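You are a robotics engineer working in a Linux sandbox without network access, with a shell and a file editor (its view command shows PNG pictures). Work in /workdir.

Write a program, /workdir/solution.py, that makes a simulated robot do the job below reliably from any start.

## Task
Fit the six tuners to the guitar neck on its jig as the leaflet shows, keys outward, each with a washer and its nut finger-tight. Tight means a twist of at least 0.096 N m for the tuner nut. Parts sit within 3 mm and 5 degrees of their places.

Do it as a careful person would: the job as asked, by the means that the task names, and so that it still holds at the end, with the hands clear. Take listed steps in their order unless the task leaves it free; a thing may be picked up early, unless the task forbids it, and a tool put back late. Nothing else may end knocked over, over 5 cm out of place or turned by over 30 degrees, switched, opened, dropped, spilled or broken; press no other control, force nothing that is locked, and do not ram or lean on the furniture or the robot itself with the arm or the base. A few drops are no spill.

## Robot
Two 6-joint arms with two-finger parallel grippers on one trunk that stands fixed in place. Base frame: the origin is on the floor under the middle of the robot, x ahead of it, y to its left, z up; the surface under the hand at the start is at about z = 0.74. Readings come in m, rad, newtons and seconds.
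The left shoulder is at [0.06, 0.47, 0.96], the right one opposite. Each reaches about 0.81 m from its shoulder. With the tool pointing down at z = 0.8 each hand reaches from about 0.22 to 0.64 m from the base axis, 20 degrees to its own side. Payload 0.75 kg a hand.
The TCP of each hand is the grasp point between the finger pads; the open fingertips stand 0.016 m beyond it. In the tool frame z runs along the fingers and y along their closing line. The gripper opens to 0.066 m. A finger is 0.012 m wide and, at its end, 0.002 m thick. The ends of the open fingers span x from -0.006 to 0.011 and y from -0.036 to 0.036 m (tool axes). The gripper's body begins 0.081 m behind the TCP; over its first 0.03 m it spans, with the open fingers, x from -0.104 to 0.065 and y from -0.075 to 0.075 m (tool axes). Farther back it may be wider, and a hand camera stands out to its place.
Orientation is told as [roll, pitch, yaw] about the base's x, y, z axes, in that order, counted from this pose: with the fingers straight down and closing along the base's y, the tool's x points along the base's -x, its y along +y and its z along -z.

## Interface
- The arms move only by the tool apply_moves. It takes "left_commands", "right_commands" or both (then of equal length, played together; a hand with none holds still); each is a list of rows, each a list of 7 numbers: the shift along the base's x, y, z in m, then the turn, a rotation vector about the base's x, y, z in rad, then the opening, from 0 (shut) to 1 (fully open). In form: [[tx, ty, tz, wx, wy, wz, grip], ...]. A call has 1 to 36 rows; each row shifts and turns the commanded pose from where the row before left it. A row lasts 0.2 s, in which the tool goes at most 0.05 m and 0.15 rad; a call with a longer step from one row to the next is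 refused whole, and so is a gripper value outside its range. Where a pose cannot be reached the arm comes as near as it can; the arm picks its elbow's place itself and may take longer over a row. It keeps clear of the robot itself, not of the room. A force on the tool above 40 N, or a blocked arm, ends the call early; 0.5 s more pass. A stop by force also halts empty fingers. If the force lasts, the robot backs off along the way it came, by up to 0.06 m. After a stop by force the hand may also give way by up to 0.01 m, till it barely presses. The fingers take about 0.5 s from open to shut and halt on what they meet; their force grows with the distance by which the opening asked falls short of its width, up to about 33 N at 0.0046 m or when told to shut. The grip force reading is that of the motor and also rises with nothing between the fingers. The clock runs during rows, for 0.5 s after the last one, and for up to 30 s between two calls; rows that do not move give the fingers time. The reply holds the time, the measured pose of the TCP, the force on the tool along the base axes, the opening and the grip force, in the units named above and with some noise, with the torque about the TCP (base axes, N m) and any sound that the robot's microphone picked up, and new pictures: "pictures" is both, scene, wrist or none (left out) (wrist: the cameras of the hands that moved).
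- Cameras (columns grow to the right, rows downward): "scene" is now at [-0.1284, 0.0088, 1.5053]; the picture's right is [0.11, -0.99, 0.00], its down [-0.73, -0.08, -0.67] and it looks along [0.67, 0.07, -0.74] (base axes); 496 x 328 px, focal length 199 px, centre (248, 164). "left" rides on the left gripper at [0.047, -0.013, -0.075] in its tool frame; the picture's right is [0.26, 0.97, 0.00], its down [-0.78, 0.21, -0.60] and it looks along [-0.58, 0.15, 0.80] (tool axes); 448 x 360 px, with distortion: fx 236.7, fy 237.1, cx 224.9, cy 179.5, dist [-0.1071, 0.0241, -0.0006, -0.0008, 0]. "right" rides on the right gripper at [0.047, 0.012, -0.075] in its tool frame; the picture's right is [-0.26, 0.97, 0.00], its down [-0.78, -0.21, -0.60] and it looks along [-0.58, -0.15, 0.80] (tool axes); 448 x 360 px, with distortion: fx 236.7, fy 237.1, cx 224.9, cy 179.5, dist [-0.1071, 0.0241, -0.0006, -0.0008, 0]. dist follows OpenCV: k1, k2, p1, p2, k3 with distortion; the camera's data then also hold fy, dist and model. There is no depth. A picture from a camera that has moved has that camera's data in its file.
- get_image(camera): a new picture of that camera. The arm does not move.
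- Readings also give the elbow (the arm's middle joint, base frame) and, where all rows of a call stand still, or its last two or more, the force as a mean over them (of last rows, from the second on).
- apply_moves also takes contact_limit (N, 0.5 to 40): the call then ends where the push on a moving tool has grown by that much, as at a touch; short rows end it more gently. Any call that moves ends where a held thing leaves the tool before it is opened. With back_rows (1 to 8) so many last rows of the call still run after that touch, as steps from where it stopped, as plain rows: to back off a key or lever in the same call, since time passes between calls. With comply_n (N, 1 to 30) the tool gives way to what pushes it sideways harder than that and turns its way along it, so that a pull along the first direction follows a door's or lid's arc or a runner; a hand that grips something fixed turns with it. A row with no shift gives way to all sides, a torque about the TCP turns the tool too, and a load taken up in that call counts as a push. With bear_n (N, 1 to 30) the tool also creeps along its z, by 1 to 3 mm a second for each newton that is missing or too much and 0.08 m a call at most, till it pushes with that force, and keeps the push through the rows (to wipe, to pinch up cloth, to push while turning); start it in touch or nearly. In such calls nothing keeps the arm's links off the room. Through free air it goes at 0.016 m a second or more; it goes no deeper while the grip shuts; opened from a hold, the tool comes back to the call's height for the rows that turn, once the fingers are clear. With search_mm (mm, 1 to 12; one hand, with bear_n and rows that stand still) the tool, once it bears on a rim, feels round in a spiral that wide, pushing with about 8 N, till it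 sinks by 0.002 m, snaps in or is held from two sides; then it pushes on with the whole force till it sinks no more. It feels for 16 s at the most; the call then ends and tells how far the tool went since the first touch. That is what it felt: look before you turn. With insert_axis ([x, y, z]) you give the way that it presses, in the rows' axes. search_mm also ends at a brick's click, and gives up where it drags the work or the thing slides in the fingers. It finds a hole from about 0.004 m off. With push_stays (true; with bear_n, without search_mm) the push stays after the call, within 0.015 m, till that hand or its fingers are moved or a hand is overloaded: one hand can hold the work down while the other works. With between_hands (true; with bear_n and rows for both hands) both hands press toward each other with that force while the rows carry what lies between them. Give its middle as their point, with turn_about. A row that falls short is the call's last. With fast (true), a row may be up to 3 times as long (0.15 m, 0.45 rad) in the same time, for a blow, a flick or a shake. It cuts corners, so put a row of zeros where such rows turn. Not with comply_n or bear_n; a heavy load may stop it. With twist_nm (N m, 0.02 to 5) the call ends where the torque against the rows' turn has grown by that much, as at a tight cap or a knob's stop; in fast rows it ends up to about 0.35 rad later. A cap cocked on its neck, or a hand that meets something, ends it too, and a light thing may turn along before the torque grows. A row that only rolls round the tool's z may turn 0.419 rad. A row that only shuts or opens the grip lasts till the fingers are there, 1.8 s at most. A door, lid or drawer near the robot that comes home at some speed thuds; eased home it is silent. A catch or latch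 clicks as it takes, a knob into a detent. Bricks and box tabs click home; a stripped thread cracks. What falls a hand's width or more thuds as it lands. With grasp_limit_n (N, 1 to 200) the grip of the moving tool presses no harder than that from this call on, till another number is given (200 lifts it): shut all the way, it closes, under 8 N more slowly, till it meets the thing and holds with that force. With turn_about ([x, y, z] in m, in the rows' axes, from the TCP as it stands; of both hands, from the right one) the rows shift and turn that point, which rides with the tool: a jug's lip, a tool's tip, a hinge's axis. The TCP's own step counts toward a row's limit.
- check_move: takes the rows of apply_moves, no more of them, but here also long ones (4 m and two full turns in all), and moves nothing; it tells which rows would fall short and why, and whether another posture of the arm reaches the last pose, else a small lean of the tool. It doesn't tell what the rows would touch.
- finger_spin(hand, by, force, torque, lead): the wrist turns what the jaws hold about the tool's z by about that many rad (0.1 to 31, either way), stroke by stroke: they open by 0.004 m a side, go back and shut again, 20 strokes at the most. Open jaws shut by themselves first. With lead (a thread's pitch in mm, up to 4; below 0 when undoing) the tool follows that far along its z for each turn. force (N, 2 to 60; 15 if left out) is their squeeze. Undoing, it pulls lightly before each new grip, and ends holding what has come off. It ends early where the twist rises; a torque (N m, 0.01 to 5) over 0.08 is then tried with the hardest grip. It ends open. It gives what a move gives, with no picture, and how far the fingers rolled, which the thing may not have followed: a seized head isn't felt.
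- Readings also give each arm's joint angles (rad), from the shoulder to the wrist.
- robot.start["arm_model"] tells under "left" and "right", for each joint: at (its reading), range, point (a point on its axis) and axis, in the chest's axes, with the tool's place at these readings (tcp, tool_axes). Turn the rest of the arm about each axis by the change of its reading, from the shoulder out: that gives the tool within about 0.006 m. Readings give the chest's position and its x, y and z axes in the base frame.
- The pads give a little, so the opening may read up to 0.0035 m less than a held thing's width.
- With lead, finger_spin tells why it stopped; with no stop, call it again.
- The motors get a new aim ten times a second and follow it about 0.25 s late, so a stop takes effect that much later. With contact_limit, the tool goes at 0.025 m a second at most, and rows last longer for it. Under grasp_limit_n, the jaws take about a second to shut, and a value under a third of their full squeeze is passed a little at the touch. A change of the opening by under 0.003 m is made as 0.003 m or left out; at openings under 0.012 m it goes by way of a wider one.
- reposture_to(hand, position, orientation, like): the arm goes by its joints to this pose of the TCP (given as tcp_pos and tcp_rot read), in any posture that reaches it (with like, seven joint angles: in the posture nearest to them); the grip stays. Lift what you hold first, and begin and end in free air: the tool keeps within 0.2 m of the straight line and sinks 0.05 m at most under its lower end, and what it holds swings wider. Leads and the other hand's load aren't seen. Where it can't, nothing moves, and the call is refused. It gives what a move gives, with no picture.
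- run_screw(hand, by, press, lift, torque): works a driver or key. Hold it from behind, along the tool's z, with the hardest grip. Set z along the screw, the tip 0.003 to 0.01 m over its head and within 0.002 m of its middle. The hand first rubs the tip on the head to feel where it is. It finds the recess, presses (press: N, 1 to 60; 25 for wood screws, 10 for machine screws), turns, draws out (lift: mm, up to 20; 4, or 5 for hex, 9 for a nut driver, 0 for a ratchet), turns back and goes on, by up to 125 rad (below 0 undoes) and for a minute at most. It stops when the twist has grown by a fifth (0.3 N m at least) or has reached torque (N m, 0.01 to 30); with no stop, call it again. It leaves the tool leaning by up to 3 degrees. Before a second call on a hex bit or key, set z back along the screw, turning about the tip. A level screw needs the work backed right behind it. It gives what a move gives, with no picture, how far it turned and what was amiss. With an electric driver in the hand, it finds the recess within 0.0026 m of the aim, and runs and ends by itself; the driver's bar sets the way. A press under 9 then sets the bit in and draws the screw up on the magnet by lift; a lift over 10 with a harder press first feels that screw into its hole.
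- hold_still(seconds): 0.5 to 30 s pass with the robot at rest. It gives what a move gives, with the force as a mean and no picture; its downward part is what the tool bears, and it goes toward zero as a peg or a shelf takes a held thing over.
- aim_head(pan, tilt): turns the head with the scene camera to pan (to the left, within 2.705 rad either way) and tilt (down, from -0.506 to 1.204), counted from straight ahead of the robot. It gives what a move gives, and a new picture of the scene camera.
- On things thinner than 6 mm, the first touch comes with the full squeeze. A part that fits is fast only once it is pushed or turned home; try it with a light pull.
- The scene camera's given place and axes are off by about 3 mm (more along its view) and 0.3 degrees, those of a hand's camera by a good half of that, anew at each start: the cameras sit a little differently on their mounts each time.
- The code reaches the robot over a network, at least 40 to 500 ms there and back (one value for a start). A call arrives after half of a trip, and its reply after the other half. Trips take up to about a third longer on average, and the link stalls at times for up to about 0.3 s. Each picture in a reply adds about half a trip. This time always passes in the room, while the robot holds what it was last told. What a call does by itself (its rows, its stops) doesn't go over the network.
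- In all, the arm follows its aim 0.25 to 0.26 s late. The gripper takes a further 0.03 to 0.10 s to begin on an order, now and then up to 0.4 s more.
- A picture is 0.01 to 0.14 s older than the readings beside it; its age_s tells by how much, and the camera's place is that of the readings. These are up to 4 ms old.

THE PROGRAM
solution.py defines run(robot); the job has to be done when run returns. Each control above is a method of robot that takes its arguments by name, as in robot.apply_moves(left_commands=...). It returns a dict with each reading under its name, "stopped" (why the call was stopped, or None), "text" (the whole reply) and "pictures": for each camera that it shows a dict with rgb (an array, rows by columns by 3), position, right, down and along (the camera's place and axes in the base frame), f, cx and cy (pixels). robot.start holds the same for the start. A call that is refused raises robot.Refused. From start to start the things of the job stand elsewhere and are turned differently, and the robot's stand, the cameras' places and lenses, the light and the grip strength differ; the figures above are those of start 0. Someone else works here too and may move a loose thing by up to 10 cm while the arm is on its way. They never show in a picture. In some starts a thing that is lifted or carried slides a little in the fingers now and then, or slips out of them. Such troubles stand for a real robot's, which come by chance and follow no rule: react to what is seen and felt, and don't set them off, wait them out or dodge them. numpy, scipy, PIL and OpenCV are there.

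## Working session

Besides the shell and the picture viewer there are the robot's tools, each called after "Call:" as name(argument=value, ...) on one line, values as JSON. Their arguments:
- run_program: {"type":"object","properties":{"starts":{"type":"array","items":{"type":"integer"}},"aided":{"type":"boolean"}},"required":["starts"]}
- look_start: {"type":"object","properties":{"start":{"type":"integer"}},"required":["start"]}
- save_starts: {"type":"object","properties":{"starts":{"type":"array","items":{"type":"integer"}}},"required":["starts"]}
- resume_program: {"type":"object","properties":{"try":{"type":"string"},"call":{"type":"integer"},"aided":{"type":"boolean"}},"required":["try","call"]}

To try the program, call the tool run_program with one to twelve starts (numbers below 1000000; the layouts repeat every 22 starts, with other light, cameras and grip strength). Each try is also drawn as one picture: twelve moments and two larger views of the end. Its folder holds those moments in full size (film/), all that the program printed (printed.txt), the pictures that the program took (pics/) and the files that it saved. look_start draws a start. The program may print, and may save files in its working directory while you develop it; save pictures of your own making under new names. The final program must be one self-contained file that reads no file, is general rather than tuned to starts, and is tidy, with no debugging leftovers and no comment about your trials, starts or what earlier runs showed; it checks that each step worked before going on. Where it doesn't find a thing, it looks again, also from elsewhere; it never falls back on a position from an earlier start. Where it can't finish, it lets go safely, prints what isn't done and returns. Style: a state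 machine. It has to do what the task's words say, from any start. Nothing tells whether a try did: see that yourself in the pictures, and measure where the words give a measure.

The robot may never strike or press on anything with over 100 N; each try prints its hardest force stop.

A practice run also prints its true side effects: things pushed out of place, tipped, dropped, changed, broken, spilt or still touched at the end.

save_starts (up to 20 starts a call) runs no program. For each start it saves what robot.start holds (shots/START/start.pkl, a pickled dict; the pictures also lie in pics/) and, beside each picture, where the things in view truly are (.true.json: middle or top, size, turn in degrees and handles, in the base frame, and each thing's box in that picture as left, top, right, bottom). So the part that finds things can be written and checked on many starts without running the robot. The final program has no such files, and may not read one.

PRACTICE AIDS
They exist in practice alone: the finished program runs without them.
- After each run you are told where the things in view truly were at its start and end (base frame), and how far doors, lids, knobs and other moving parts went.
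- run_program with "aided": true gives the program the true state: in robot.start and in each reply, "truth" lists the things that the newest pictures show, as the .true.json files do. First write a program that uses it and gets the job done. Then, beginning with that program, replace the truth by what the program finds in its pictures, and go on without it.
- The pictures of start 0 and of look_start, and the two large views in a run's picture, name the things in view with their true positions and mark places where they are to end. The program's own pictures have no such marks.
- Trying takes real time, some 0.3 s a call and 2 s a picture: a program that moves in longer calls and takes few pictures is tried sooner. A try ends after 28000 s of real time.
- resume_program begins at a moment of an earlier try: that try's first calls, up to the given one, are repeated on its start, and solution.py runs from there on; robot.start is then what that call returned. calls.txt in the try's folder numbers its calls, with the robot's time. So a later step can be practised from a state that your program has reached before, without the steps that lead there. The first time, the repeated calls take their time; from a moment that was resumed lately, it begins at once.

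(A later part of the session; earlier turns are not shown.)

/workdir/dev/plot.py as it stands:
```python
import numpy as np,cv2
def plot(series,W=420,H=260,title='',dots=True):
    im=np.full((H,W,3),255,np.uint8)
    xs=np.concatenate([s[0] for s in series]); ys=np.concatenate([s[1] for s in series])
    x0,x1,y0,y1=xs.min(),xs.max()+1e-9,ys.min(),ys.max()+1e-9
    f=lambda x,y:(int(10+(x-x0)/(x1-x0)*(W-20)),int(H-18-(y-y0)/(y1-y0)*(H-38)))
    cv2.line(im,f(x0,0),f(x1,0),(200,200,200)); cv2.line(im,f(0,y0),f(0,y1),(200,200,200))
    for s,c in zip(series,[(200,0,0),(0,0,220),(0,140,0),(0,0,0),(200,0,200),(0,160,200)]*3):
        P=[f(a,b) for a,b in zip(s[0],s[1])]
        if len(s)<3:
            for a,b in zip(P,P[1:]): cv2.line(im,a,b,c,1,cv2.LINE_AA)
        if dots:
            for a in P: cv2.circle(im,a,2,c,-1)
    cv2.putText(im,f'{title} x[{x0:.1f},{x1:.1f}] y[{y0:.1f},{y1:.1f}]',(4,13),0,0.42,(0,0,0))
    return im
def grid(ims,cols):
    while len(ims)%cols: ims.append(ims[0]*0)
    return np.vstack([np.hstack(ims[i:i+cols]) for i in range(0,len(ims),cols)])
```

```bash
cd /workdir/dev; cat src/45_neck.py src/50_board.py src/72_neck.py src/74_rings.py src/76_nuts.py src/80_recover.py
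```

```text
# ---------------------------------------------------------------- the neck
# Its frame stands on the headstock's face, amid the six holes, with the heel along +y.

HEAD_THICKNESS, HOLE_RADIUS, FRETBOARD_TOP = 0.015, 0.00522, 0.012
NECK_BALANCE, NECK_SEAT = 0.243, 0.022
HEAD = np.array([[-0.012, -0.086], [0.041, -0.072], [0.039, 0.06], [0.024, 0.077], [-0.024, 0.077], [-0.039, 0.06],
                 [-0.041, -0.066]])
HEAD_POINTS = lattice(steps(-0.041, 0.041, 0.004), steps(-0.082, 0.09, 0.004), [0])
NECK_POINTS = np.vstack([HEAD_POINTS, lattice(steps(-0.027, 0.027, 0.006), steps(0.094, 0.548, 0.006), [FRETBOARD_TOP + 0.002])])
HEAD_PATTERN = Pattern(3 * MM, (rectangle(-0.056, 0.056, -0.1, 0.14), -1), (rectangle(-0.024, 0.024, 0.07, 0.1), 1), (HEAD, 1))
HOLES_PATTERN = Pattern(MM, *[(disc(seat, radius), value) for radius, value in ((0.009, 1), (0.005, -1)) for seat in SEATS])


def head_outline(view, T):
    points, tangents, normals = polygon(HEAD, 0, 0.003)
    rim = ~facing(view, T, points, normals) & (points[:, 1] < 0.07)
    return [Edges(view.red, *joined([circle(seat, HOLE_RADIUS, 20) for seat in SEATS]), 25),
            Edges(view.rgb, points[rim], tangents[rim], normals[rim], 20)]


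def spot_neck(scene, guess):
    return HEAD_PATTERN.search(scene, scene.red - scene.blue, guess, np.array([0.2, 0.3]), range(-30, 31, 5))


def locate_neck(view, guess, reach=0.06, turn=24):
    rough, _ = HOLES_PATTERN.search(view, view.red, guess, reach, np.arange(-turn, turn + 1, 3))
    return Fit(view, head_outline, rough, spread(5, 5, 3, 4), (8, 6, 4, 2.5, 1.5, 1.5))


# ---------------------------------------------------------------- the peg board, washers and nuts
# A washer's or nut's frame stands in the middle of its top face; a nut has flats towards +x and -x.

BOARD, BOARD_TOP, PEG_TOP = rectangle(-0.0725, 0.0725, -0.055, 0.055), TABLE + 0.012, 0.008
WASHER_RADIUS, WASHER_THICKNESS = 0.009, 0.0016
NUT_WIDTH, NUT_THICKNESS, BORE_RADIUS, THREAD_PITCH = 0.014, 0.0063, 0.005, 0.001
HEXAGON = circle((0, 0, 0), NUT_WIDTH / np.sqrt(3), 6)[0][:, :2] @ rot_z(np.pi / 2)[:2, :2].T
WASHER_PEGS = lattice([-0.051, -0.017], [-0.034, 0, 0.034], [PEG_TOP + WASHER_THICKNESS])
NUT_PEGS = lattice([0.017, 0.051], [-0.034, 0, 0.034], [PEG_TOP + NUT_THICKNESS])
BOARD_POINTS = lattice(steps(-0.0725, 0.0725, 0.005), steps(-0.055, 0.055, 0.005), [0])
BOARD_PATTERN = Pattern(3 * MM, (grown(BOARD, 0.015), -1), (BOARD, 1),
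                        *[(disc(peg, 0.011), 0) for peg in (*WASHER_PEGS, *NUT_PEGS)])


def board_outline(view, T):
    points, tangents, normals = polygon(BOARD, 0, 0.005, 0.06)
    wall = facing(view, T, points, normals)
    return [Edges(view.blue, points[k], tangents[k], -normals[k], 20, weight) for k, weight in ((~wall, 1.0), (wall, 0.2))]


def spot_board(scene, guess):
    return BOARD_PATTERN.search(scene, scene.blue, guess, 0.3, range(-90, 90, 6))


def locate_board(view, guess, reach=0.11):
    rough, _ = BOARD_PATTERN.search(view, view.blue, guess, reach, np.arange(-36, 37, 3))
    return Fit(view, board_outline, rough, spread(4, 1.5, 0.3, 3), (8, 6, 4, 2.5, 1.5))


def brass_end_ahead(view, board):
    """The full board's pose, turned so that +x points to the nuts."""
    rings = np.vstack([circle(peg, 0.0061, 12)[0] for peg in NUT_PEGS])
    return max([board, board @ flat((0, 0, 0), np.pi)],
               key=lambda T: np.nansum(sample(view.green - view.blue, view.project(place(T, rings)))))


def washer_outline(view, T):
    parts = []
    for radius, outward in ((WASHER_RADIUS, 1), (HOLE_RADIUS, -1)):
        points, tangents, normals = circle((0, 0, 0), radius, int(radius * 4400))
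        wall = facing(view, T, points, outward * normals)
        parts.append((points - UP * WASHER_THICKNESS * wall[:, None], tangents, outward * normals))
    return [Edges(view.rgb.max(2), *joined(parts), 12)]


def nut_outline(view, T):
    top, bottom = polygon(HEXAGON, 0, 0.0012), polygon(HEXAGON, -NUT_THICKNESS, 0.0012)
    wall = facing(view, T, top[0], top[2])
    return [Edges(view.rgb, *joined([top, [column[wall] for column in bottom], circle((0, 0, 0), BORE_RADIUS, 24)]), 14)]


class Ring:
    """A kind of part that goes from a peg of the board over a post."""

    def __init__(self, name, pegs, outline, width, thickness, reach_down, azimuths, pinch, shut):
        self.name, self.pegs, self.outline, self.width, self.thickness = name, pegs, outline, width, thickness
        self.pinch, self.shut, self.opening = pinch, shut, width + 0.012
        self.body = cylinder(WASHER_RADIUS, -thickness, 0)
        self.leans, azimuths = lattice(RING_LEANS, azimuths, [0]).T[:2]
        self.grips = np.array([tips_at(-UP * reach_down, a * DEG, lean * DEG) for lean, a in zip(self.leans, azimuths)])

    def locate(self, view, guess, reach):
        return best_fit(view, self.outline, around(guess, reach), spread(2, 0.5, 1.5, 5))


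RING_LEANS = [0, 12, 22, 30, -12, -22, -30, -36, -41, -45, -48, -51]
HEAD_FACE = NECK_SEAT + POCKET_DEPTH
WASHER_TOP = HEAD_FACE + WASHER_THICKNESS
LOOSE_NUT_TOP, TIGHT_NUT_TOP = 0.0402, WASHER_TOP + NUT_THICKNESS
WASHER = Ring("washer", WASHER_PEGS, washer_outline, 2 * WASHER_RADIUS, WASHER_THICKNESS, 0.004, range(0, 360, 10), 0.0153, 0.0145)
NUT = Ring("nut", NUT_PEGS, nut_outline, NUT_WIDTH, NUT_THICKNESS, 0.005, range(30, 360, 60), 0.0126, 0)


    # ------------------------------------------------------------ the neck onto the posts

    def find_neck(self):
        self.sight_loose_neck()
        return self.pick_neck

    def track_neck(self, guess, reach=0.02):
        """The neck's pose as the right hand's camera sees it."""
        view = self.right.look()
        fit = best_fit(view, head_outline, [raised(guess, k * 0.004) for k in range(-6, 3)], spread(2, 3, 1.5, 1))
        if fit.share < 0.6:
            fit = max(fit, locate_neck(view, guess, reach, 9), key=lambda fit: fit.count)
        trace("  neck", round(fit.share, 2), (fit.pose[:3, 3] - self.room.plate[:3, 3] - UP * NECK_SEAT) * 1e3, rotvec(fit.pose[:3, :3] @ self.room.plate[:3, :3].T) / DEG, "vs guess", (fit.pose[:3, 3] - guess[:3, 3]) * 1e3, "op %.1f" % (self.left.opening * 1e3), self.left.reply["left_ft_force"])
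        if fit.share < 0.45:
            raise Trouble("the headstock is out of sight")
        return fit.pose

    def pick_neck(self):
        """The left hand takes the neck where it balances, while the right hand's camera watches the headstock."""
        room = self.room
        self.hand = hand = self.left
        self.goal = raised(room.plate, NECK_SEAT)
        hand.grip = NECK_OPENING / FULL_OPENING
        grips = [G for G in NECK_GRIPS
                 if hand.margin(np.array([raised(T, h) @ G for T in (room.neck, self.goal) for h in (0, 0.05)])).min() > 0.02]
        if not grips:
            raise Trouble("the neck is out of reach")
        hand.travel(raised(room.neck @ grips[0], 0.08))
        self.grip = next((G for G in grips if hand.allows(moved(room.neck @ G, [-0.003, 0, 0]))), grips[-1])
        trace("neck grip", [k for k, G in enumerate(NECK_GRIPS) if G is self.grip], (room.neck @ self.grip)[:3, 3] * 1e3)
        hand.travel(raised(room.neck @ self.grip, 0.035))
        neck = self.track_neck(room.neck)
        if apart(neck, room.neck) > 0.004 or angle_between(neck, room.neck) > 4 * DEG:
            return self.find_neck
        hand.settle(raised(room.neck @ self.grip, 0.028), across=1.5 * MM, height=3 * MM, angle=1.5 * DEG)
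        hand.go(room.neck @ self.grip, 0.008)
        hand.settle(room.neck @ self.grip, across=1.2 * MM, height=1.2 * MM, angle=1.5 * DEG, tries=6)
        hand.set_opening(0, grasp_limit_n=FULL_GRIP)
        if not 0.04 < hand.opening < 0.054:
            self.let_go(hand, NECK_OPENING, 0.06)
            return self.find_neck
        self.hold(self.track_neck(room.neck), 0.03)
        return self.carry_neck

    def follow_neck(self):
        """See anew how the neck lies in the hand; gives its pose."""
        hand = self.left
        self.check_grip()
        neck = self.track_neck(hand.pose @ self.held)
        self.held = inverse(hand.pose) @ neck
        return neck

    def carry_neck(self):
        room, hand = self.room, self.left
        hand.go(raised(hand.pose, 0.012), 0.004)
        room.neck = self.follow_neck()
        lifted = raised(self.goal, 0.05)
        view = self.look_at(lifted[:3, 3] - UP * 0.02, 0.2, [self.right], alone=False)
        plate = Fit(view, plate_outline, room.plate, spread(1, 1, 0.2, 0.2), (4, 3, 2, 1.5))
        trace("plate", plate.share, (plate.pose[:3, 3] - room.plate[:3, 3]) * 1e3, rotvec(plate.pose[:3, :3]) / DEG)
        self.goal = raised(plate.pose, NECK_SEAT)
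        hand.go(level(room.neck, lifted[2, 3]) @ inverse(self.held), 0.01)
        hand.go(raised(self.goal, 0.05) @ inverse(self.held), 0.015)
        return self.align_neck

    def align_neck(self):
        """Bring the holes over the posts, and down to just over the bushes."""
        hand, neck = self.left, self.follow_neck()
        for _ in range(12):
            twist = np.abs(rotvec(neck[:3, :3] @ self.goal[:3, :3].T))
            if (twist < np.array([0.6, 1.2, 0.3]) * DEG).all():
                break
            hand.go(raised(self.goal, 0.041) @ inverse(self.held))
            neck = self.follow_neck()
        for height, across in ((0.037, 0.8), (0.031, 1.0), (0.026, 0.35)):
            hand.settle(raised(self.goal, height) @ inverse(self.held), self.held[:3, 3], across * MM, 1.2 * MM, np.pi, 16)
            self.follow_neck()
        return self.lower_neck

    def lower_neck(self):
        """Feel the holes onto the bushes and let the neck down."""
        hand, held = self.left, self.held
        for k in range(14):
            miss = self.goal[:3, 3] - (hand.pose @ self.held)[:3, 3]
            lag = hand.error(self.goal @ inverse(held), held[:3, 3])[2] - miss[2]
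            trace("lag %.1f" % (lag * 1e3))
            if -miss[2] < 0.019 or lag > 0.007:
                break
            stuck = lag > 0.0015
            dither = 0.7 * MM * stuck * np.array([np.cos(2.4 * k), np.sin(2.4 * k)])
            hand.nudge(np.r_[0.8 * miss[:2] + dither, -(0.6 if stuck else 1.5) * MM], held[:3, 3])
            self.follow_neck()
        if (hand.pose @ self.held)[2, 3] - self.goal[2, 3] > 0.019:
            hand.go(raised(hand.pose, 0.022), 0.005)
            return self.align_neck
        hand.go(raised(hand.pose, (self.goal @ inverse(held))[2, 3] - 0.002 - hand.pose[2, 3]), 0.002)
        self.track_neck(self.goal)
        self.let_go(hand, NECK_OPENING + 0.002, 0.06)
        return self.check_neck

    def check_neck(self):
        room = self.room
        room.neck = self.track_neck(raised(self.goal, 0.016))
        trace(truths(self.robot, "guitar neck"), [(t['tilt'], t['foot_top_z']) for t in truths(self.robot, 'tuner')])
        if norm(room.neck[:3, 3] - self.goal[:3, 3]) > 2.5 * MM:
            return self.pick_neck
        room.neck, room.neck_on = raised(room.plate, NECK_SEAT), True
        return self.next_step

    # ------------------------------------------------------------ washers and nuts from the board to the posts

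    def choose_ring(self):
        """Choose the next post, and a washer or nut for it."""
        room = self.room
        self.kind = kind = WASHER if len(room.washers) < 6 else NUT
        self.seat = self.farthest_seat(room.washers if kind is WASHER else room.nuts)
        pegs = room.full_pegs[kind.name]
        if not pegs:
            raise Trouble(f"no {kind.name} is left on the board")
        self.sight_board()
        self.peg = max(pegs, key=lambda k: norm(place(room.board, kind.pegs[k]) - self.right.shoulder))
        self.ring = room.board @ flat(kind.pegs[self.peg])
        return self.plan_ring

    def plan_ring(self):
        """Choose a hand and a lean that suit both places; the ring may turn about its axis on the way.

        An arm wavers most along its length, so the jaws should close across that.
        """
        kind = self.kind
        foot = self.room.seat(self.seat)[:3, 3]
        picks = self.efforts(self.ring, kind.grips, kind.opening) + np.where(kind.leans < 0, 3, 1.5) * (kind.leans / 45) ** 2
        picks += [0.8 * np.abs((self.ring @ kind.grips)[:, :3, 1] @ unit(self.ring[:3, 3] - hand.shoulder)) for hand in self.hands]
        yaws = np.arange(0, 360, 10) * DEG
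        plans = []
        for lean in RING_LEANS:
            grips = np.array([tips_at(np.zeros(3), yaw, lean * DEG) for yaw in yaws])
            drops = self.efforts(flat(foot + UP * BUSH_TOP), grips, kind.opening - 0.004)
            for hand, pick, drop in zip(self.hands, np.where(kind.leans == lean, picks, np.inf), drops):
                plans.append((pick.min() + drop.min(), hand, pick.argmin(), yaws[drop.argmin()], lean * DEG))
        cost, self.hand, grip, self.yaw, self.lean = min(plans, key=lambda plan: plan[0])
        if not np.isfinite(cost):
            raise Trouble(f"no hand can bring a {kind.name} to its post")
        self.grip = kind.grips[grip]
        trace("plan", kind.name, self.seat, self.hand.name, self.ring[:2, 3] * 1e3, "lean", self.lean / DEG, "yaws", round(heading(self.ring @ self.grip) / DEG), self.yaw / DEG, "cost %.2f" % cost)
        return self.pick_ring

    def pick_ring(self):
        kind, hand = self.kind, self.take(self.hand)
        hand.grip = kind.opening / FULL_OPENING
        hand.travel(raised(self.ring @ self.grip, 0.016))
        fit = kind.locate(hand.look(), self.ring, 3.1 * MM)
        trace("near", fit.count, round(fit.share, 2), (fit.pose[:3, 3] - self.ring[:3, 3]) * 1e3, rotvec(fit.pose[:3, :3] @ self.ring[:3, :3].T) / DEG)
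        if fit.share < 0.5:
            raise Trouble(f"a {kind.name} is not where it was seen")
        ring = flat(fit.pose[:3, 3], yaw_of(fit.pose if kind is NUT else self.ring))
        hand.go(raised(ring @ self.grip, 0.002), 0.007)
        for _ in range(3):
            n = self.robot.n
            hand.straddle(ring @ self.grip, kind.width, np.array([1.8, 0.5, 1.3]) * MM)
            hand.set_opening(kind.shut, grasp_limit_n=RING_GRIP)
            trace("  shut", self.robot.n - n, hand.error(ring @ self.grip, PAD) @ rot_z(heading(hand.pose)) * 1e3, "op %.1f" % (hand.opening * 1e3), [t['tilt'] for t in truths(self.robot, 'fibre washer') if norm(t['centre'][:2] - ring[:2, 3]) < 0.012])
            if kind.pinch + 0.0004 < hand.opening < kind.width + 0.0005:
                self.room.full_pegs[kind.name].remove(self.peg)
                self.hold(ring, kind.pinch)
                self.held[1, 3] = 0
                hand.go(raised(hand.pose, 0.014), 0.004)
                return self.place_ring
            hand.set_opening(kind.opening)
        raise Trouble(f"a {kind.name} can't be gripped")

    def see_posts(self, view, seat):
        """The foot of a post where this picture has it."""
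        fit = Fit(view, posts_outline, self.room.plate, spread(1, 0.4, 0.1, 0.3), (4, 3, 2, 1.5, 1.5))
        trace("  posts", fit.count, round(fit.share, 2), (place(fit.pose, SEATS[seat]) - place(self.room.plate, SEATS[seat])) * 1e3)
        return place(fit.pose, SEATS[seat] - UP * POCKET_DEPTH)

    def place_ring(self):
        """Line the ring up over its post, by pictures that show both, and let it down onto the bush."""
        kind, hand = self.kind, self.hand
        foot = self.room.seat(self.seat)[:3, 3]

        def bottom_at(height):
            return tool_at(foot + UP * (height + kind.thickness), attitude(self.yaw, self.lean), self.held[:3, 3])

        self.carry(bottom_at(POST_TOP + 0.008), CLEAR_LEVEL)
        hand.settle(bottom_at(POST_TOP + 0.006), self.held[:3, 3], across=3 * MM, height=2.5 * MM, angle=1.5 * DEG)
        for height, across in ((POST_TOP + 0.002, 0.6), (BUSH_TOP + 0.003, 0.35 if kind is NUT else 0.6)):
            view = hand.look()
            guess = hand.pose @ self.held
            fit = kind.locate(view, guess, 1.6 * MM)
            if fit.share < 0.5:
                fit = best_fit(view, kind.outline, [T for z in (-2, 0, 2) for T in around(raised(guess, z * MM), 4.6 * MM)], spread(2, 2, 10, 5))
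            trace("in hand", fit.count, round(fit.share, 2), place(inverse(hand.pose), fit.pose[:3, 3]) * 1e3 - self.held[:3, 3] * 1e3, rotvec(fit.pose[:3, :3] @ guess[:3, :3].T) / DEG)
            if fit.share > 0.5:
                self.held = inverse(hand.pose) @ fit.pose
            view.hide(place(hand.pose @ self.held, kind.body), 1)
            foot = self.see_posts(view, self.seat)
            ok = hand.settle(bottom_at(height), self.held[:3, 3], across * MM, 1.2 * MM, np.pi, 25)
            trace("  settled", ok, hand.error(bottom_at(height), self.held[:3, 3]) * 1e3)
            self.check_grip()
        if kind is NUT:
            height = self.lower(bottom_at(LOOSE_NUT_TOP - NUT_THICKNESS), 0.5 * MM, 5, 1.2 * MM)
            trace("  down to %.1f" % (height * 1e3), hand.error(bottom_at(LOOSE_NUT_TOP - NUT_THICKNESS), self.held[:3, 3]) * 1e3, "op %.1f" % (hand.opening * 1e3))
        self.let_go(hand, kind.opening - 0.004, 0.02)
        if kind is WASHER:
            return self.check_washer
        self.room.nuts.append(self.seat)
        self.phase, self.nut_top = self.yaw, LOOSE_NUT_TOP
        return self.plan_strokes

    def check_washer(self):
        room, hand = self.room, self.hand
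        hand.set_opening(0.045)
        view = hand.look()
        foot = self.see_posts(view, self.seat)
        view.hide(np.vstack([cylinder(BUSH_RADIUS, WASHER_TOP, BUSH_TOP), cylinder(POST_RADIUS, BUSH_TOP, POST_TOP)]) + foot, 1)
        fit = Fit(view, washer_outline, flat(foot + UP * WASHER_TOP), spread(0.5, 0.4, 0.5, 0.1), (3, 2, 1.5, 1.5))
        trace("washer", fit.count, round(fit.share, 2), (fit.pose[:3, 3] - foot) * 1e3, [(t['centre'], t['tilt']) for t in truths(self.robot, 'fibre washer') if norm(t['centre'][:2] - foot[:2]) < 0.02])
        if fit.share > 0.6 and norm(fit.pose[:3, 3] - foot - UP * WASHER_TOP) < 1.5 * MM:
            room.washers.append(self.seat)
            return self.next_step
        raise Trouble("a washer is not down on the headstock")

    # ------------------------------------------------------------ turning a nut down

    def plan_strokes(self):
        """Choose the hand and lean that give long strokes well within the arm's range."""
        seat = self.room.seat(self.seat)
        shape, obstacles = Shape(STROKE_OPENING), self.room.obstacles(apart_from=seat)
        yaws = np.arange(0, 360, 5) * DEG
        plans = []
        for lean in np.array([0, -8, -15, -22, -28, -34, -39, -43, -47]) * DEG:
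            poses = np.array([tips_at(place(seat, UP * LOWEST_TIPS), yaw, lean) for yaw in yaws])
            free = np.array([shape.clearance(T, obstacles) > 0.002 for T in poses])
            for hand in self.hands:
                margins = np.where(free, np.minimum(hand.margin(poses), hand.margin(raised(poses, 0.025))), -1)
                for flats in range(1, 6):
                    worst = np.min([np.roll(margins, -k) for k in range(12 * flats + 3)], axis=0)
                    if worst.max() > 0.01:
                        cost = 1 / flats + lean ** 2 + 0.05 / (0.03 + worst.max())
                        plans.append((cost, hand, lean, yaws[worst.argmax()], flats * FLAT + 10 * DEG))
        if not plans:
            raise Trouble("no hand can turn a nut")
        cost, self.hand, self.lean, self.yaw, self.span = min(plans, key=lambda plan: plan[0])
        trace("strokes", self.hand.name, "lean", self.lean / DEG, "from", self.yaw / DEG, "span", self.span / DEG, "cost %.2f" % cost)
        self.foot, self.twist = seat[:3, 3], SNUG_TWIST
        hand = self.take(self.hand)
        hand.grip = 0.045 / FULL_OPENING
        hand.travel(self.stroke_pose(self.stroke_start(), 0.016))
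        return self.check_nut

    def stroke_start(self):
        """The first yaw of the range at which the pads meet two flats."""
        return self.yaw + self.span - (self.yaw + self.span - self.phase) % FLAT

    def stroke_pose(self, yaw, lift=0.0):
        return tips_at(self.foot + UP * (max(self.nut_top - 0.0062, LOWEST_TIPS) + lift), yaw, self.lean)

    def arc(self, start, end, lifts, step=7.6 * DEG):
        count = int(abs(end - start) / step) + 1
        return [self.stroke_pose(start + (end - start) * k, np.interp(k, np.linspace(0, 1, len(lifts)), lifts))
                for k in np.arange(1, count + 1) / count]

    def check_nut(self):
        """See how far down its thread the nut is, and where its flats are."""
        room, hand = self.room, self.hand
        view = hand.look()
        self.foot = self.see_posts(view, self.seat)
        view.hide(cylinder(POST_RADIUS, LOOSE_NUT_TOP, POST_TOP) + self.foot, 1)
        nut = flat(self.foot, self.phase + FLAT / 2)
        guesses = [raised(nut, top) for top in steps(TIGHT_NUT_TOP, LOOSE_NUT_TOP, 1.3 * MM)]
        if self.nut_top == LOOSE_NUT_TOP:
            guesses += around(guesses[-1], 1.6 * MM)
        fit = best_fit(view, nut_outline, [T @ flat((0, 0, 0), yaw * DEG) for T in guesses for yaw in (0, -20, 20)], spread(0.4, 1, 1.5, 8))
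        trace("nut", fit.count, round(fit.share, 2), (fit.pose[:3, 3] - self.foot) * 1e3, rotvec(fit.pose[:3, :3] @ nut[:3, :3].T) / DEG, "expected %.1f" % (self.nut_top * 1e3), [(t['centre'], t['tilt']) for t in truths(self.robot, 'tuner nut') if norm(t['centre'][:2] - self.foot[:2]) < 0.02])
        if fit.share < 0.45:
            raise Trouble("a nut is not on its post")
        top, self.phase = fit.pose[2, 3] - self.foot[2], yaw_of(fit.pose) - FLAT / 2
        if abs(top - self.nut_top) > 1.2 * MM:
            self.nut_top = top
        if self.twist is None and top < TIGHT_NUT_TOP + 1.2 * MM:
            room.tight.append(self.seat)
            return self.next_step
        self.twist = SNUG_TWIST
        hand.grip = STROKE_OPENING / FULL_OPENING
        hand.follow(self.arc(self.hand_yaw(), self.stroke_start(), [0.016, 0.006]))
        return self.grip_nut

    def hand_yaw(self):
        middle = self.yaw + self.span / 2
        return middle + wrap(heading(self.hand.pose) - middle)

    def grip_nut(self):
        """Shut gently on two flats, so that a fingertip that is too low does the washer no harm."""
        hand, goal = self.hand, self.stroke_pose(self.stroke_start())
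        n = self.robot.n
        ok = hand.settle(goal, PAD, across=1.3 * MM, height=0.7 * MM if self.nut_top < 0.0375 else 1.5 * MM, angle=4 * DEG)
        self.anchor = hand.pose
        hand.set_opening(0, grasp_limit_n=8)
        trace("top %.2f" % (self.nut_top * 1e3), "yaw %.0f" % (self.hand_yaw() / DEG), ok, self.robot.n - n, hand.error(goal, PAD) * 1e3, "op %.1f" % (hand.opening * 1e3))
        if abs(hand.opening - NUT_WIDTH) < 0.001:
            return self.turn_nut
        return self.leave_nut

    def turn_nut(self):
        """One clockwise stroke, bit by bit where the thread nears its end.

        The first rise of the twist is followed by a slow, harder stroke that must end the same way.
        """
        hand, start, snug = self.hand, self.stroke_start(), self.twist == TIGHT_TWIST
        end = max(self.yaw, start - 28 * DEG) if snug else self.yaw
        press = -np.interp(self.nut_top, [0.036, 0.039], [0, 0.002])
        path = [self.anchor] + self.arc(start, end, [press, press, press, 0], (2.5 if snug else 7.6) * DEG)
        free_turns = (self.nut_top - TIGHT_NUT_TOP) / THREAD_PITCH - 0.6
        count = len(path) if snug else max(int(free_turns * 360 / 7.6), 4)
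        resisted = False
        while len(path) > 1 and not resisted:
            stopped = hand.follow(path[1:count + 1], since=path[0], twist_nm=self.twist, grasp_limit_n=STROKE_GRIP)["stopped"]
            path, count = path[min(count, len(path) - 1):], 4
            resisted = stopped or hand.opening > NUT_WIDTH or apart(hand.pose, path[0]) > 0.006
        self.phase = self.hand_yaw()
        self.nut_top -= (start - self.phase) / (2 * np.pi) * THREAD_PITCH
        trace("     turned %.0f" % ((start - self.phase) / DEG), hand.error(path[0], PAD) * 1e3, "op %.1f" % (hand.opening * 1e3), hand.reply[hand.name + "_moment"][2], [(t['centre'][2], t['yaw']) for t in truths(self.robot, 'tuner nut') if norm(t['centre'][:2] - self.foot[:2]) < 0.02])
        if snug and resisted:
            self.twist = None
            return self.leave_nut
        if self.nut_top < TIGHT_NUT_TOP - 1.5 * THREAD_PITCH:
            return self.leave_nut
        if resisted or (snug and start - end > 25 * DEG):
            self.twist = TIGHT_TWIST if resisted else SNUG_TWIST
        hand.set_opening(STROKE_OPENING)
        hand.follow(self.arc(self.phase, self.stroke_start(), [0.003, 0.003, 0.001]), since=None if stopped else path[0])
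        return self.grip_nut

    def leave_nut(self):
        hand = self.hand
        hand.set_opening(STROKE_OPENING)
        hand.go(self.stroke_pose(self.hand_yaw(), 0.016), 0.008)
        hand.set_opening(0.045)
        return self.check_nut

    # ------------------------------------------------------------ when a step fails

    def recover(self):
        self.setbacks += 1
        for hand in self.hands:
            self.let_go(hand, max(hand.opening + 0.012, 0.03), 0.04)
        return self.next_step if self.setbacks < 4 else self.finish
```

```bash
cd /workdir/dev; cat devtail.py b.sh mainT.py main.py ts.py; python3 ts.py 049 | head -120
```

```text
# ---- development only
import pickle, time, sys, os, traceback
np.set_printoptions(suppress=True, linewidth=200, precision=2, legacy='1.25')
CAP=[2200,25]
class Logged:
    def __init__(s, robot, base=0):
        s.r = robot; s.start = robot.start; s.Refused = robot.Refused; s.log = [('start', {}, robot.start)]; s.last=robot.start; s.base=base; s.stops=0
    @property
    def n(s): return s.base+len(s.log)-1
    def __getattr__(s, n):
        if n.startswith('__'): raise AttributeError(n)
        def f(**k):
            if len(s.log)>CAP[0] or s.stops>CAP[1]: raise KeyboardInterrupt('cap')
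            o = getattr(s.r, n)(**k); s.log.append((n, k, o))
            if 'time' in o: s.last=o
            if o.get('stopped') and 'torque' not in o['stopped']: s.stops+=1
            if o.get('stopped'): print('   [%d] %s stopped: %s' % (s.n, n, o['stopped'][:130]))
            extra=[l[:170] for l in o.get('text','').split('\n') if any(w in l for w in ('sound','heard','click','thud','crack','left the','out of reach'))]
            if extra: print('   [%d]' % s.n, extra)
            return o
        return f
    def save(s, n='log.pkl'): pickle.dump(s.log, open(n, 'wb'))
VIEWS=[]
trace=print
_look=Hand.look
def look(self):
    v=_look(self); v.n=len(self.robot.log)-1
    VIEWS.append(dict(n=v.n,hand=self.name,pose=v.pose,tool=v.tool,joints=v.joints,opening=v.opening,tag=TAG[0])); return v
Hand.look=look
TAG=[None]
class _P(pickle.Pickler):
    def persistent_id(s,o):
        if isinstance(o,Logged): return 'robot'
class _U(pickle.Unpickler):
    def persistent_load(s,i): return s.robot
    def find_class(s,m,n):
        return globals()[n] if n in globals() and isinstance(globals()[n],type) and globals()[n].__module__==Job.__module__ else super().find_class(m,n)
def plain(o):
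    if isinstance(o,Logged): return ('@robot',)
    if isinstance(o,Hand): return ('@hand',o.name)
    if isinstance(o,Ring): return ('@ring',o.name)
    if type(o) in (list,tuple): return type(o)(plain(x) for x in o)
    if type(o) is dict: return {k:plain(x) for k,x in o.items()}
    if type(o).__module__==Job.__module__: return ('@obj',type(o).__name__,plain(vars(o)))
    return o
def unplain(o,job):
    if type(o) is tuple and o and isinstance(o[0],str):
        if o[0]=='@robot': return job.robot
        if o[0]=='@ring': return WASHER if o[1]=='washer' else NUT
        if o[0]=='@hand': return job.H[o[1]]
        if o[0]=='@obj': x=globals()[o[1]].__new__(globals()[o[1]]); vars(x).update(unplain(o[2],job)); return x
    if type(o) in (list,tuple): return type(o)(unplain(x,job) for x in o)
    if type(o) is dict: return {k:unplain(x,job) for k,x in o.items()}
    return o
def checkpoint(job,name):
    os.makedirs('ck',exist_ok=True)
    hands={h.name:plain({k:v for k,v in vars(h).items() if k!='reply'}) for h in job.hands}
    pickle.dump((name,hands,plain({k:v for k,v in vars(job).items() if k not in ('H','trouble')})),open('ck/%d.pkl'%job.robot.n,'wb'))
def restore(robot,blob):
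    name,hands,state=pickle.loads(blob); job=Job.__new__(Job); job.robot=robot; job.H={h:Hand.__new__(Hand) for h in hands}
    for h in hands: vars(job.H[h]).update(unplain(hands[h],job))
    vars(job).update(unplain(state,job)); return job,name
RESUMES=[]
STOP_AT=None
def truths(robot,name):
    for e in robot.log[::-1]:
        if e[2].get('truth'): return [t for t in e[2]['truth'] if t['name']==name]
    return []
def dev(f):
    def run(robot):
        def off(r):
            hs=pickle.loads(r[1])[1]
            return sum(abs(hs[h]['joints'][k]-robot.start[h+'_joint angles'][j]) for h in hs for k,j in ((1,1),(2,3)))
        RESUME=min(RESUMES,key=off) if len(RESUMES)>1 else RESUMES[0] if RESUMES else None
        robot=Logged(robot,RESUME[0] if RESUME else 0)
        out=sys.stdout; sys.stdout=open('out.txt','w',buffering=1)
        try:
            if RESUME: job,name=restore(robot,RESUME[1])
            else: job,name=Job(robot),'find_things'
            f(job,name)
        except BaseException:
            traceback.print_exc(file=sys.stdout)
        finally: robot.save(); pickle.dump(VIEWS,open('views.pkl','wb'))
    return run
def drive(job,name,until=None):
    state=getattr(job,name)
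    while state and state.__name__!=until:
        TAG[0]=state.__name__; checkpoint(job,state.__name__); print('== %s [%d]'%(state.__name__,job.robot.n))
        try: state=state()
        except (Trouble,job.robot.Refused) as t:
            print('!! TROUBLE',type(t).__name__,t,'[%d]'%job.robot.n); job.trouble=t; state=job.recover
    if state: checkpoint(job,state.__name__); print('== %s [%d] (held)'%(state.__name__,job.robot.n))
#!/bin/bash
# ./b.sh [-r run call]... files...
cd /workdir/dev; R="import base64"
while [ "$1" = "-r" ]; do R="$R
"$(python3 -c "
import base64;print('RESUMES.append((%d,base64.b64decode(%r)))'%($3,base64.b64encode(open('/workdir/runs/$2/ck/$3.pkl','rb').read()).decode()))"); shift 3; done
(cat src/*.py devtail.py; echo "$R"; cat "$@") > ../solution.py; python3 -m py_compile ../solution.py
CAP[0]=420
@dev
def run(job,name):
    drive(job,name,'find_neck')
@dev
def run(job,name):
    drive(job,name)
import sys,glob,re
for d in sorted(glob.glob('/workdir/runs/%s_*'%sys.argv[1])):
    t=open(d+'/out.txt').read(); print('#',d[-8:]); plan=''
    for blk in re.split(r'== (?=seat_tuner|choose_tuner)',t):
        m=re.search(r'plan (\w).*lean (\S+) az (\S+).*seat (\d)',blk)
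        if m: plan='%s %s/%s s%s'%m.groups()
        if not blk.startswith('seat_tuner'): continue
        g=lambda p:(lambda m:re.sub(r'(\.\d)\d+',r'\1',re.sub(' +',' ',' '.join(m.groups()))).replace('[ ','[').replace('.0,',',') if m else '-')(re.search(p,blk))
        ok='sits' in blk and 'retry' not in blk
        if len(sys.argv)>2 and ok and 'try 0' in blk: continue
        print(plan,'c'+g(r'corner (\d)'),'|',g(r'touch (.*)'),'|',g(r'slid (.*)'),'|',g(r'upright (\[.*?\]) \[.*?\] (.*)'),'|',g(r'truth \[\((\d+)'),g(r'sits \d+ (.*)'),'OK' if ok else 'XX')
# 9_start0
r 30/240 s0 c0 | [-5.8 -1.3 1.0] [(11, 90, 754)] | [-5.4 -1.6 1.2] [(11, 90, 754)] | [-6.8 -0.7 -0.4] [(1, 90, 756)] | - - XX
r 30/240 s0 c1 | [-3.9 -4.8 -1.0] [(10, 91, 754)] | [0.6 3.0 -1.0] [(15, 91, 753)] | [0.7 4.6 -3.2] [(6, 91, 752)] | 0 0.7 0.7 OK
r 22/240 s2 c1 | [-3.9 -2.8 1.3] [(10, 91, 754)] | [0.5 3.6 0.5] [(13, 90, 753)] | [0.5 3.9 -3.1 ] [(6, 90, 753)] | - - XX
r 22/240 s2 c0 | [-3.4 -2.3 2.2] [(11, 90, 756)] | [2.7 2.8 1.3 ] [(11, 90, 756)] | [3.1 3.2 -2.8] [(3, 90, 755)] | - - XX
r 22/240 s2 c1 | [-2.0 -3.0 -0.4] [(9, 92, 754)] | [3.2 3.9 1.4] [(9, 92, 756)] | - | - - XX
r 22/240 s2 c0 | [-4.2 -2.2 -0.2] [(11, 88, 753)] | [-0.1 -1.0 1.2] [(12, 88, 755)] | - | - - XX
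r 22/240 s2 c1 | [-2.3 -5.5 1.3] [(10, 90, 756)] | [3.1 2.6 1.1] [(9, 90, 756)] | [2.2 2.9 -2.1] [(1, 90, 756)] | - - XX
r 22/240 s2 c1 | [-2.1 -1.7 -0.3] [(10, 90, 753)] | [1.1 4.8 0.7] [(16, 91, 753)] | - | - - XX
r 22/240 s2 c0 | [-3.8 -2.1 -1.1 ] [(11, 89, 753)] | [-2.5 -2.0 -1.0] [(11, 89, 753)] | [-1.7 -1.0 -2.4] [(4, 90, 752)] | - - XX
r 22/240 s2 c3 | [-1.6 -3.1 0.5 ] [(13, 90, 751)] | [1.4 1.4 -1.8] [(13, 90, 748)] | [1.6 2.0 -4.1] [(4, 90, 752)] | 0 0.7 0.6 OK
r -24/250 s1 c0 | [-0.2 -3.6 0.2] [(12, -91, 754)] | [-0.4 -2.4 0.5] [(12, -90, 754)] | [0.3 -3.1 -0.3] [(1, -90, 756)] | - - XX
r -24/250 s1 c3 | [-3.9 -2.3 0.2] [] | [-3.0 -2.1 0.7] [] | [-5.2 -1.3 0.2] [(1, -89, 756)] | - - XX
r -24/250 s1 c2 | [-4.9 -5.5 0.4] [] | [0.9 2.6 -0.8] [] | [1.3 3.5 -4.0] [(2, -91, 752)] | 0 0.6 0.6 OK
r 22/260 s4 c1 | - | - | - | - - XX
# _start10
l 12/270 s0 c1 | [-4.2 -1.4 0.6] [(11, 91, 754)] | [-3.2 -1.3 1.0] [(12, 92, 754)] | [-4.3 -0.7 -0.6] [(0, 90, 756)] | - - XX
l 12/270 s0 c0 | [-3.7 -5.1 -0.1] [(11, 89, 753)] | [0.6 1.4 -1.4] [(11, 89, 752)] | [0.9 2.0 -4.0] [(1, 90, 752)] | 0 0.7 0.7 OK
l -24/210 s1 c0 | [-2.8 -3.7 -0.3] [(10, -92, 754)] | [-0.9 0.7 -2.3] [(11, -92, 752)] | [-0.7 1.8 -4.3] [(3, -91, 751)] | 0 0.6 0.6 OK
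r 30/250 s2 c3 | [-3.5 -2.9 1.7 ] [(10, 90, 752)] | [2.4 2.8 2.5] [(10, 90, 752)] | - | - - XX
r 30/250 s2 c1 | [-4.7 -5.7 -0.2] [(12, 91, 754)] | [2.3 1.0 -1.1] [(12, 91, 753)] | [2.2 1.3 -2.7] [(1, 89, 754)] | - - XX
r 30/250 s2 c0 | [-2.6 -3.6 1.9] [(10, 91, 756)] | [3.4 6.5 7.2] [(10, 91, 761)] | - | - - XX
r 30/250 s2 c3 | [-2.3 -0.6 0.2] [(11, 87, 751)] | [6.6 5.3 5.6] [(11, 87, 756)] | - | - - XX
r 30/250 s2 c1 | [-4.4 -5.1 -0.1] [(13, 90, 754)] | [2.0 1.1 -2.1 ] [(12, 90, 752)] | [2.4 1.5 -4.4] [(1, 89, 752)] | 0 0.8 0.6 OK
r -24/250 s3 c0 | [-3.4 -4.1 0.6] [(11, -91, 753)] | [3.3 3.2 2.4] [(11, -91, 756)] | - | - - XX
r -24/250 s3 c2 | [-3.4 -3.6 2.2] [(12, -89, 751)] | [1.2 1.8 1.7] [(13, -90, 750)] | [2.5 2.2 -2.2] [(1, -91, 756)] | - - XX
r -24/250 s3 c0 | [-4.2 -3.6 1.8] [(13, -88, 755)] | [5.2 2.8 5.8 ] [(13, -88, 759)] | - | - - XX
r -24/250 s3 c2 | [-4.2 -1.3 0.8] [(12, -91, 750)] | [2.5 4.1 2.6 ] [(12, -91, 752)] | - | - - XX
r -24/250 s3 c0 | [-1.7 -4.4 0.6] [(13, -90, 753)] | [-0.4 1.3 -0.6 ] [(12, -90, 752)] | [-0.6 0.7 -3.8] [(2, -89, 752)] | 0 0.6 0.6 OK
r 22/250 s4 c1 | [-4.2 -4.8 0.7] [(10, 91, 754)] | [2.3 1.0 -1.0] [(10, 91, 752)] | [2.6 1.5 -4.2 ] [(2, 89, 752)] | - - XX
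# _start11
r 12/260 s0 c1 | [-4.5 -3.8 -2.7] [(9, 91, 754)] | [1.3 0.8 -2.8] [(12, 91, 753)] | [1.9 2.0 -3.2] [(5, 90, 752)] | 0 0.7 0.7 OK
r 0/100 s1 c0 | [-1.4 -5.0 -1.8] [(10, -90, 754)] | [-1.8 -3.3 -2. ] [(10, -89, 754)] | [-0.1 -3.8 -0.5] [(1, -90, 756)] | - - XX
r 0/100 s1 c2 | [-2.5 -1.8 -0.4] [] | [3.2 3.7 0.7] [] | - | - - XX
r 0/100 s1 c3 | [-3.5 -1.1 -1.9] [] | [-3.0 -0.2 -1.9] [] | [-3.2 1.5 -0.1] [(3, -90, 755)] | - - XX
r 0/100 s1 c0 | [-3.3 -2.8 -2.0] [(8, -93, 754)] | [-2.1 -0.6 -1.3] [(8, -92, 754)] | [-1.5 0.4 -4.0] [(2, -91, 752)] | 0 0.7 0.5 OK
r 0/130 s2 c1 | [-3.3 -3.9 -1.0] [(9, 91, 754)] | [0.7 -1.0 -2.0] [(11, 90, 753)] | [0.4 -1.3 -4.3] [(1, 89, 751)] | 0 0.8 0.7 OK
r 0/130 s4 c1 | [-3.6 -3.6 -1.8] [(10, 91, 754)] | [0.7 -0.9 -1.7] [(11, 90, 754)] | [0.4 -1.2 -4.5] [(2, 89, 751)] | 0 0.8 0.7 OK
r 12/100 s3 c0 | [-1.9 -3.3 -1.1] [(11, -90, 753)] | [-0.9 -0.7 -1.5] [(11, -90, 753)] | [-0.9 -0.0 -3.9] [(0, -90, 752)] | 0 0.6 0.5 OK
r 38/80 s5 c0 | [-1.4 -4.2 -2.4] [(11, -91, 753)] | [-1.5 -1.6 -2.4] [(11, -89, 753)] | [-1.1 -0.8 -4.4] [(1, -90, 752)] | 0 0.6 0.6 OK
# _start13
l 22/130 s0 c0 | [-5.9 -4.8 1.6] [(15, 88, 754)] | [2.7 0.5 -0.6] [(13, 88, 752)] | [3.6 1.5 -3.0] [(3, 90, 753)] | - - XX
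l 22/130 s0 c3 | [-3.2 -1.6 -1.5 ] [(6, 90, 750)] | [1.3 3.0 -0.3] [(18, 88, 746)] | - | - - XX
l 22/130 s0 c2 | [-2.4 -3.7 -0.0] [(10, 91, 751)] | [-2.4 -3.4 0.2] [(10, 90, 750)] | [-1.2 -4.2 -0.0] [(0, 90, 756)] | - - XX
l 22/130 s0 c3 | [-1.2 -2.7 0.0] [(12, 90, 751)] | [2.5 3.1 0.3 ] [(25, 88, 746)] | [5.4 6.8 0.0] [(18, 91, 749)] | - - XX
l 22/130 s0 c2 | [0.2 -2.9 -2. ] [(11, 91, 751)] | [6.0 4.5 -1.7] [(11, 91, 751)] | [6.9 4.5 -1.0] [(5, 91, 754)] | - - XX
l 22/130 s0 c0 | [-2.8 -3.9 0.2] [(12, 88, 753)] | [3.1 0.7 -0.9] [(14, 88, 752)] | [3.3 1.0 -3.6] [(4, 89, 752)] | 0 0.9 0.7 OK
r 38/240 s2 c0 | [-7.2 -1.9 1.9] [(11, 91, 754)] | [-7.4 -1.8 2.2] [(11, 90, 754)] | [-9.1 -0.4 -1.0] [(2, 91, 755)] | - - XX
r 38/240 s2 c1 | [-5.8 -6.0 1.3] [(10, 92, 754)] | [0.3 2.2 -0.8] [(9, 91, 752)] | [1.4 3.4 -3.8] [(2, 90, 752)] | 0 0.7 0.6 OK
l -24/190 s1 c1 | [-1.5 -2.5 2.1] [(17, -86, 751)] | [-0.3 -2.1 2.5] [(17, -87, 751)] | [-0.3 -2.0 -2.4] [(8, -89, 752)] | - - XX
l -24/190 s1 c1 | [-2.3 -2.7 2.9] [(17, -86, 752)] | [-1.8 -1.7 2.9] [(17, -87, 752)] | [-0.8 -1.8 -3.1] [(6, -88, 752)] | - - XX
l -24/190 s1 c2 | [-5.7 -2.4 2.6] [(6, -86, 753)] | [-0.4 1.8 2.3] [(6, -85, 753)] | [-2.1 2.8 0.4] [(4, -87, 756)] | - - XX
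l -24/190 s1 c3 | - | - | - | - - XX
# _start19
l 12/170 s0 c1 | [-4.5 -2.1 -1.1] [(11, 92, 754)] | [0.1 1.4 -2. ] [(11, 92, 753)] | [0.5 1.6 -4.5] [(1, 91, 752)] | 0 0.8 0.7 OK
r -24/230 s1 c0 | [-2.2 -2.8 -0.4] [(11, -90, 753)] | [-0.4 1.6 -0.6] [(11, -90, 753)] | [-0.9 1.8 -4.3] [(0, -90, 752)] | 0 0.7 0.6 OK
r 22/260 s2 c0 | [-2.1 -3.5 0.2] [(11, 91, 753)] | [-1.0 -0.7 -1.0] [(12, 90, 752)] | [-1.5 0.2 -3.8] [(0, 90, 752)] | 0 0.9 0.6 OK
r 12/260 s4 c1 | [-2.4 -2.1 -0.3] [(9, 90, 754)] | [0.2 2.9 0.4] [(16, 92, 753)] | [-0.6 2.6 -1.8] [(8, 91, 752)] | - - XX
r 12/260 s4 c0 | [-2.8 -3.4 -0.9] [(12, 88, 753)] | [-1.5 0.5 0.6] [(12, 87, 755)] | - | - - XX
r 12/260 s4 c1 | [-2.0 -3.0 0.3] [(10, 91, 754)] | [3.3 3.5 1.5] [(9, 91, 756)] | - | - - XX
r 12/260 s4 c1 | [-2.6 -1.5 -3.0] [(7, 89, 752)] | [-0.4 2. -1.6] [(15, 91, 752)] | - | - - XX
r 12/260 s4 c1 | [-3.8 -4.2 0.6] [(19, 90, 752)] | [-0.6 2.1 3.1] [(18, 90, 755)] | - | - - XX
r 12/260 s4 c1 | [-2.1 -0.6 -1.4] [(10, 90, 752)] | [0.0 2.4 0.9] [(17, 92, 753)] | - | - - XX
r 12/260 s4 c0 | [-2.0 -3.5 2.6] [(10, 89, 756)] | [4.6 4.1 5.6] [(10, 89, 759)] | - | - - XX
r 12/260 s4 c3 | [-2.2 -5.9 2.6] [(18, 89, 751)] | [1.7 -0.0 1.4] [(18, 89, 750)] | [1.8 0.7 -4.4 ] [(9, 89, 752)] | 12 0.7 0.6 OK
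r 12/100 s3 c0 | [-0.9 -4.9 -0.0] [(11, -90, 753)] | [1.2 -0.4 -0.5] [(11, -90, 753)] | [1.4 -0.6 -3.7] [(1, -90, 752)] | 0 0.5 0.4 OK
# 9_start2
l -12/100 s0 c0 | [-3.7 -2.9 0.9] [(10, 90, 753)] | [0.5 -0.7 1.6] [(13, 88, 754)] | [0.3 0.6 -0.0] [(3, 89, 756)] | - - XX
l -12/100 s0 c1 | [-2.2 -3.5 -1.3 ] [(13, 88, 753)] | [-1.0 -2.1 -0.9] [(13, 89, 753)] | [-1.3 -0.9 0.0] [(4, 88, 755)] | - - XX
l -12/100 s0 c2 | [-1.2 -3.8 -1.2] [] | [1.2 -3.2 -2.8] [] | [1.6 -3.7 -3.2] [(4, 89, 751)] | 0 0.7 0.5 OK
l -24/230 s1 c1 | [-0.3 -3.2 -1.4] [(9, -89, 752)] | [-0.3 -3.0 -1.2 ] [(10, -89, 752)] | [-0.3 -3.0 -2.5] [(1, -89, 752)] | - - XX
l -24/230 s1 c0 | [-2.4 -3.6 0.0] [(11, -90, 753)] | [-0.4 0.8 -0.7] [(12, -90, 753)] | [-0.0 2.5 -3.6] [(2, -89, 752)] | 0 0.6 0.6 OK
r 38/250 s2 c3 | [-4.3 -1.9 1.3] [] | [6.6 2.1 9. ] [] | - | - - XX
r 38/250 s2 c0 | [-3.2 0.8 -1.0] [(11, 89, 753)] | [-3.4 0.8 -0.9] [(11, 89, 753)] | [-4.3 1.1 -0.3] [(1, 89, 756)] | - - XX
r 38/250 s2 c3 | [-2.4 -2.1 -1.4] [] | [4.3 3.3 0.6 ] [] | - | - - XX
r 38/250 s2 c3 | [-3.7 -1.4 -0.7] [] | [4.0 6.6 3.4] [] | - | - - XX
r 38/250 s2 c0 | [-3.0 -3.6 -0.9] [(10, 90, 754)] | [-0.5 0.2 -2.4] [(11, 89, 752)] | [-0.6 1.1 -4.4] [(0, 90, 752)] | 0 0.7 0.6 OK
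r 30/80 s3 c0 | [-2.8 -4.3 2.6] [(11, -93, 758)] | [4.8 1.9 6.2] [(11, -93, 762)] | - | - - XX
r 30/80 s3 c2 | [-3.4 -2.8 -1.1] [(12, -92, 749)] | [-0.4 1.9 -0.2] [(17, -89, 748)] | - | - - XX
r 30/80 s3 c3 | - | - | - | - - XX
```

```bash
cd /workdir/dev; cat pre2.py | head -60; cat u2.py | head -40; cat ed.py; cat lg.py
```

```text
import glob,pickle,sys
exec(''.join(open(_f).read() for _f in sorted(glob.glob('/workdir/dev/src/*.py'))))
trace=print
from plot import plot,grid
np.set_printoptions(suppress=True,linewidth=200,precision=2)
def load(run): return pickle.load(open(f'/workdir/runs/{run}/log.pkl','rb'))
class _H: pass
def views(run,tag=None,hand=None):
    L=load(run); out=[]
    for d in pickle.load(open(f'/workdir/runs/{run}/views.pkl','rb')):
        if (tag and d['tag']!=tag) or (hand and d['hand']!=hand): continue
        h=_H(); h.joints=d['joints']; h.opening=d['opening']; h.pose=d['tool']; h.mount=inverse(d['tool'])@d['pose']
        v=View(L[d['n']][2]['pictures'][d['hand']],h); v.n=d['n']; v.tag=d['tag']; v.hand=d['hand']; v.truth=L[d['n']][2].get('truth'); v.run=run; out.append(v)
    return out
def sv(name,im): cv2.imwrite('/workdir/v/'+name,np.clip(im,0,255).astype(np.uint8)[...,::-1])
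def draw(v,sets,sc=2,crop=None,gamma=1.0,label=None):
    im=cv2.resize((255*(v.rgb/255)**gamma).astype(np.uint8),None,fx=sc,fy=sc,interpolation=cv2.INTER_CUBIC)
    for P,c in zip(sets,[(0,255,0),(0,255,255),(255,0,255),(255,255,0),(60,120,255)]*9):
        if len(P):
            for q in v.project(P): cv2.circle(im,tuple(np.clip(np.round((q+.5)*sc-.5),-9999,9999).astype(int)),1,c,-1)
    if crop is not None:
        c,r=crop; u=np.round((v.project(np.array(c))+.5)*sc).astype(int); r=int(r*sc); im=cv2.copyMakeBorder(im,2*r,2*r,2*r,2*r,0); u=np.clip(u,-r,[448*sc+r,360*sc+r]).astype(int); im=im[u[1]+r:u[1]+3*r,u[0]+r:u[0]+3*r]
    im=np.ascontiguousarray(im[::-1,::-1]); cv2.putText(im,str(label if label is not None else getattr(v,'n','')),(3,14),0,0.5,(255,255,0)); return im
from pre2 import *
import os,re
def ck(run,n):
    return pickle.load(open(f'/workdir/runs/{run}/ck/{n}.pkl','rb'))
out=[]
for s in (0,1,3,4,6,8,9,11):
    run='043_start%d'%s; txt=open(f'/workdir/runs/{run}/out.txt').read()
    V=views(run,'check_tuner')
    for n,tr in re.findall(r'== check_tuner \[(\d+)\]\ntruth (.*)',txt):
        if not tr.startswith('[(0,'): continue
        n=int(n); name,hands,st=ck(run,n); plate=st['room'][2]['plate']; k=st['seat']
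        v=[v for v in V if v.n>n][0]
        P=Fit(v,plate_outline,plate,spread(1,1,.1,.1),(4,3,2,1.5)); seat=P.pose@flat(SEATS[k]-UP*POCKET_DEPTH,0 if SEATS[k,0]>0 else np.pi)
        F=Fit(v,whole_tuner_outline,seat,spread(2,.05,.05,3),(4,3,2,1.5,1.5)); d=inverse(seat)@F.pose
        eye=place(inverse(seat),v.eye)
        print(s,k,'plate',P.count,'tuner',F.count,round(F.share,2),'d',d[:2,3]*1e3,'yaw %.1f'%(yaw_of(d)/DEG),'eye',(eye*1e3).round())
        out.append((run,v.n,seat))
    del V
pickle.dump(out,open('seated.pkl','wb'))
def sub(f,a,b,c=1):
    f='/workdir/dev/'+f if '/' in f or f=='devtail.py' else [x for x in __import__('glob').glob('/workdir/dev/src/%s*'%f)][0]
    s=open(f).read(); assert a in s,(f,a); open(f,'w').write(s.replace(a,b,c))
def cut(f,a,b,new):
    f=[x for x in __import__('glob').glob('/workdir/dev/src/%s*'%f)][0]
    s=open(f).read(); i=s.index(a); j=s.index(b,i+1) if b else len(s); open(f,'w').write(s[:i]+new+s[j:])
from pre2 import *
import sys
run,a,b=sys.argv[1],int(sys.argv[2]),int(sys.argv[3]); hand=sys.argv[4] if len(sys.argv)>4 else 'right'; name=sys.argv[5] if len(sys.argv)>5 else None
L=load(run); base=len(open(f'/workdir/runs/{run}/calls.txt').read().strip().split('\n'))-(len(L)-1)
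f=lambda v,d=1:' '.join('%.*f'%(d,x) for x in v)
for i in range(a,b+1):
    if not 0<=i-base<len(L): continue
    n,k,o=L[i-base]
    if 'time' not in o or hand+'_tcp_pos' not in o or n=='get_image': print(i,n); continue
    rows=k.get(hand+'_commands'); p=np.array(o[hand+'_tcp_pos'])
    print(i,len(rows) if rows else n,f(np.sum(rows,0)[:3]*1e3) if rows else '','| p',f(p*1e3),'r',f(np.array(o[hand+'_tcp_rot'])/DEG),'op %.1f'%(o[hand+'_opening']*1e3),'F',f(o[hand+'_ft_force'],0),'|',*['%s t%s y%s'%(f(np.array(t['centre'])*1e3,0),t['tilt'],t['yaw']) for t in o.get('truth',[]) if name and name==t['name'][-len(name):] and norm(t['centre']-p)<0.04])
```

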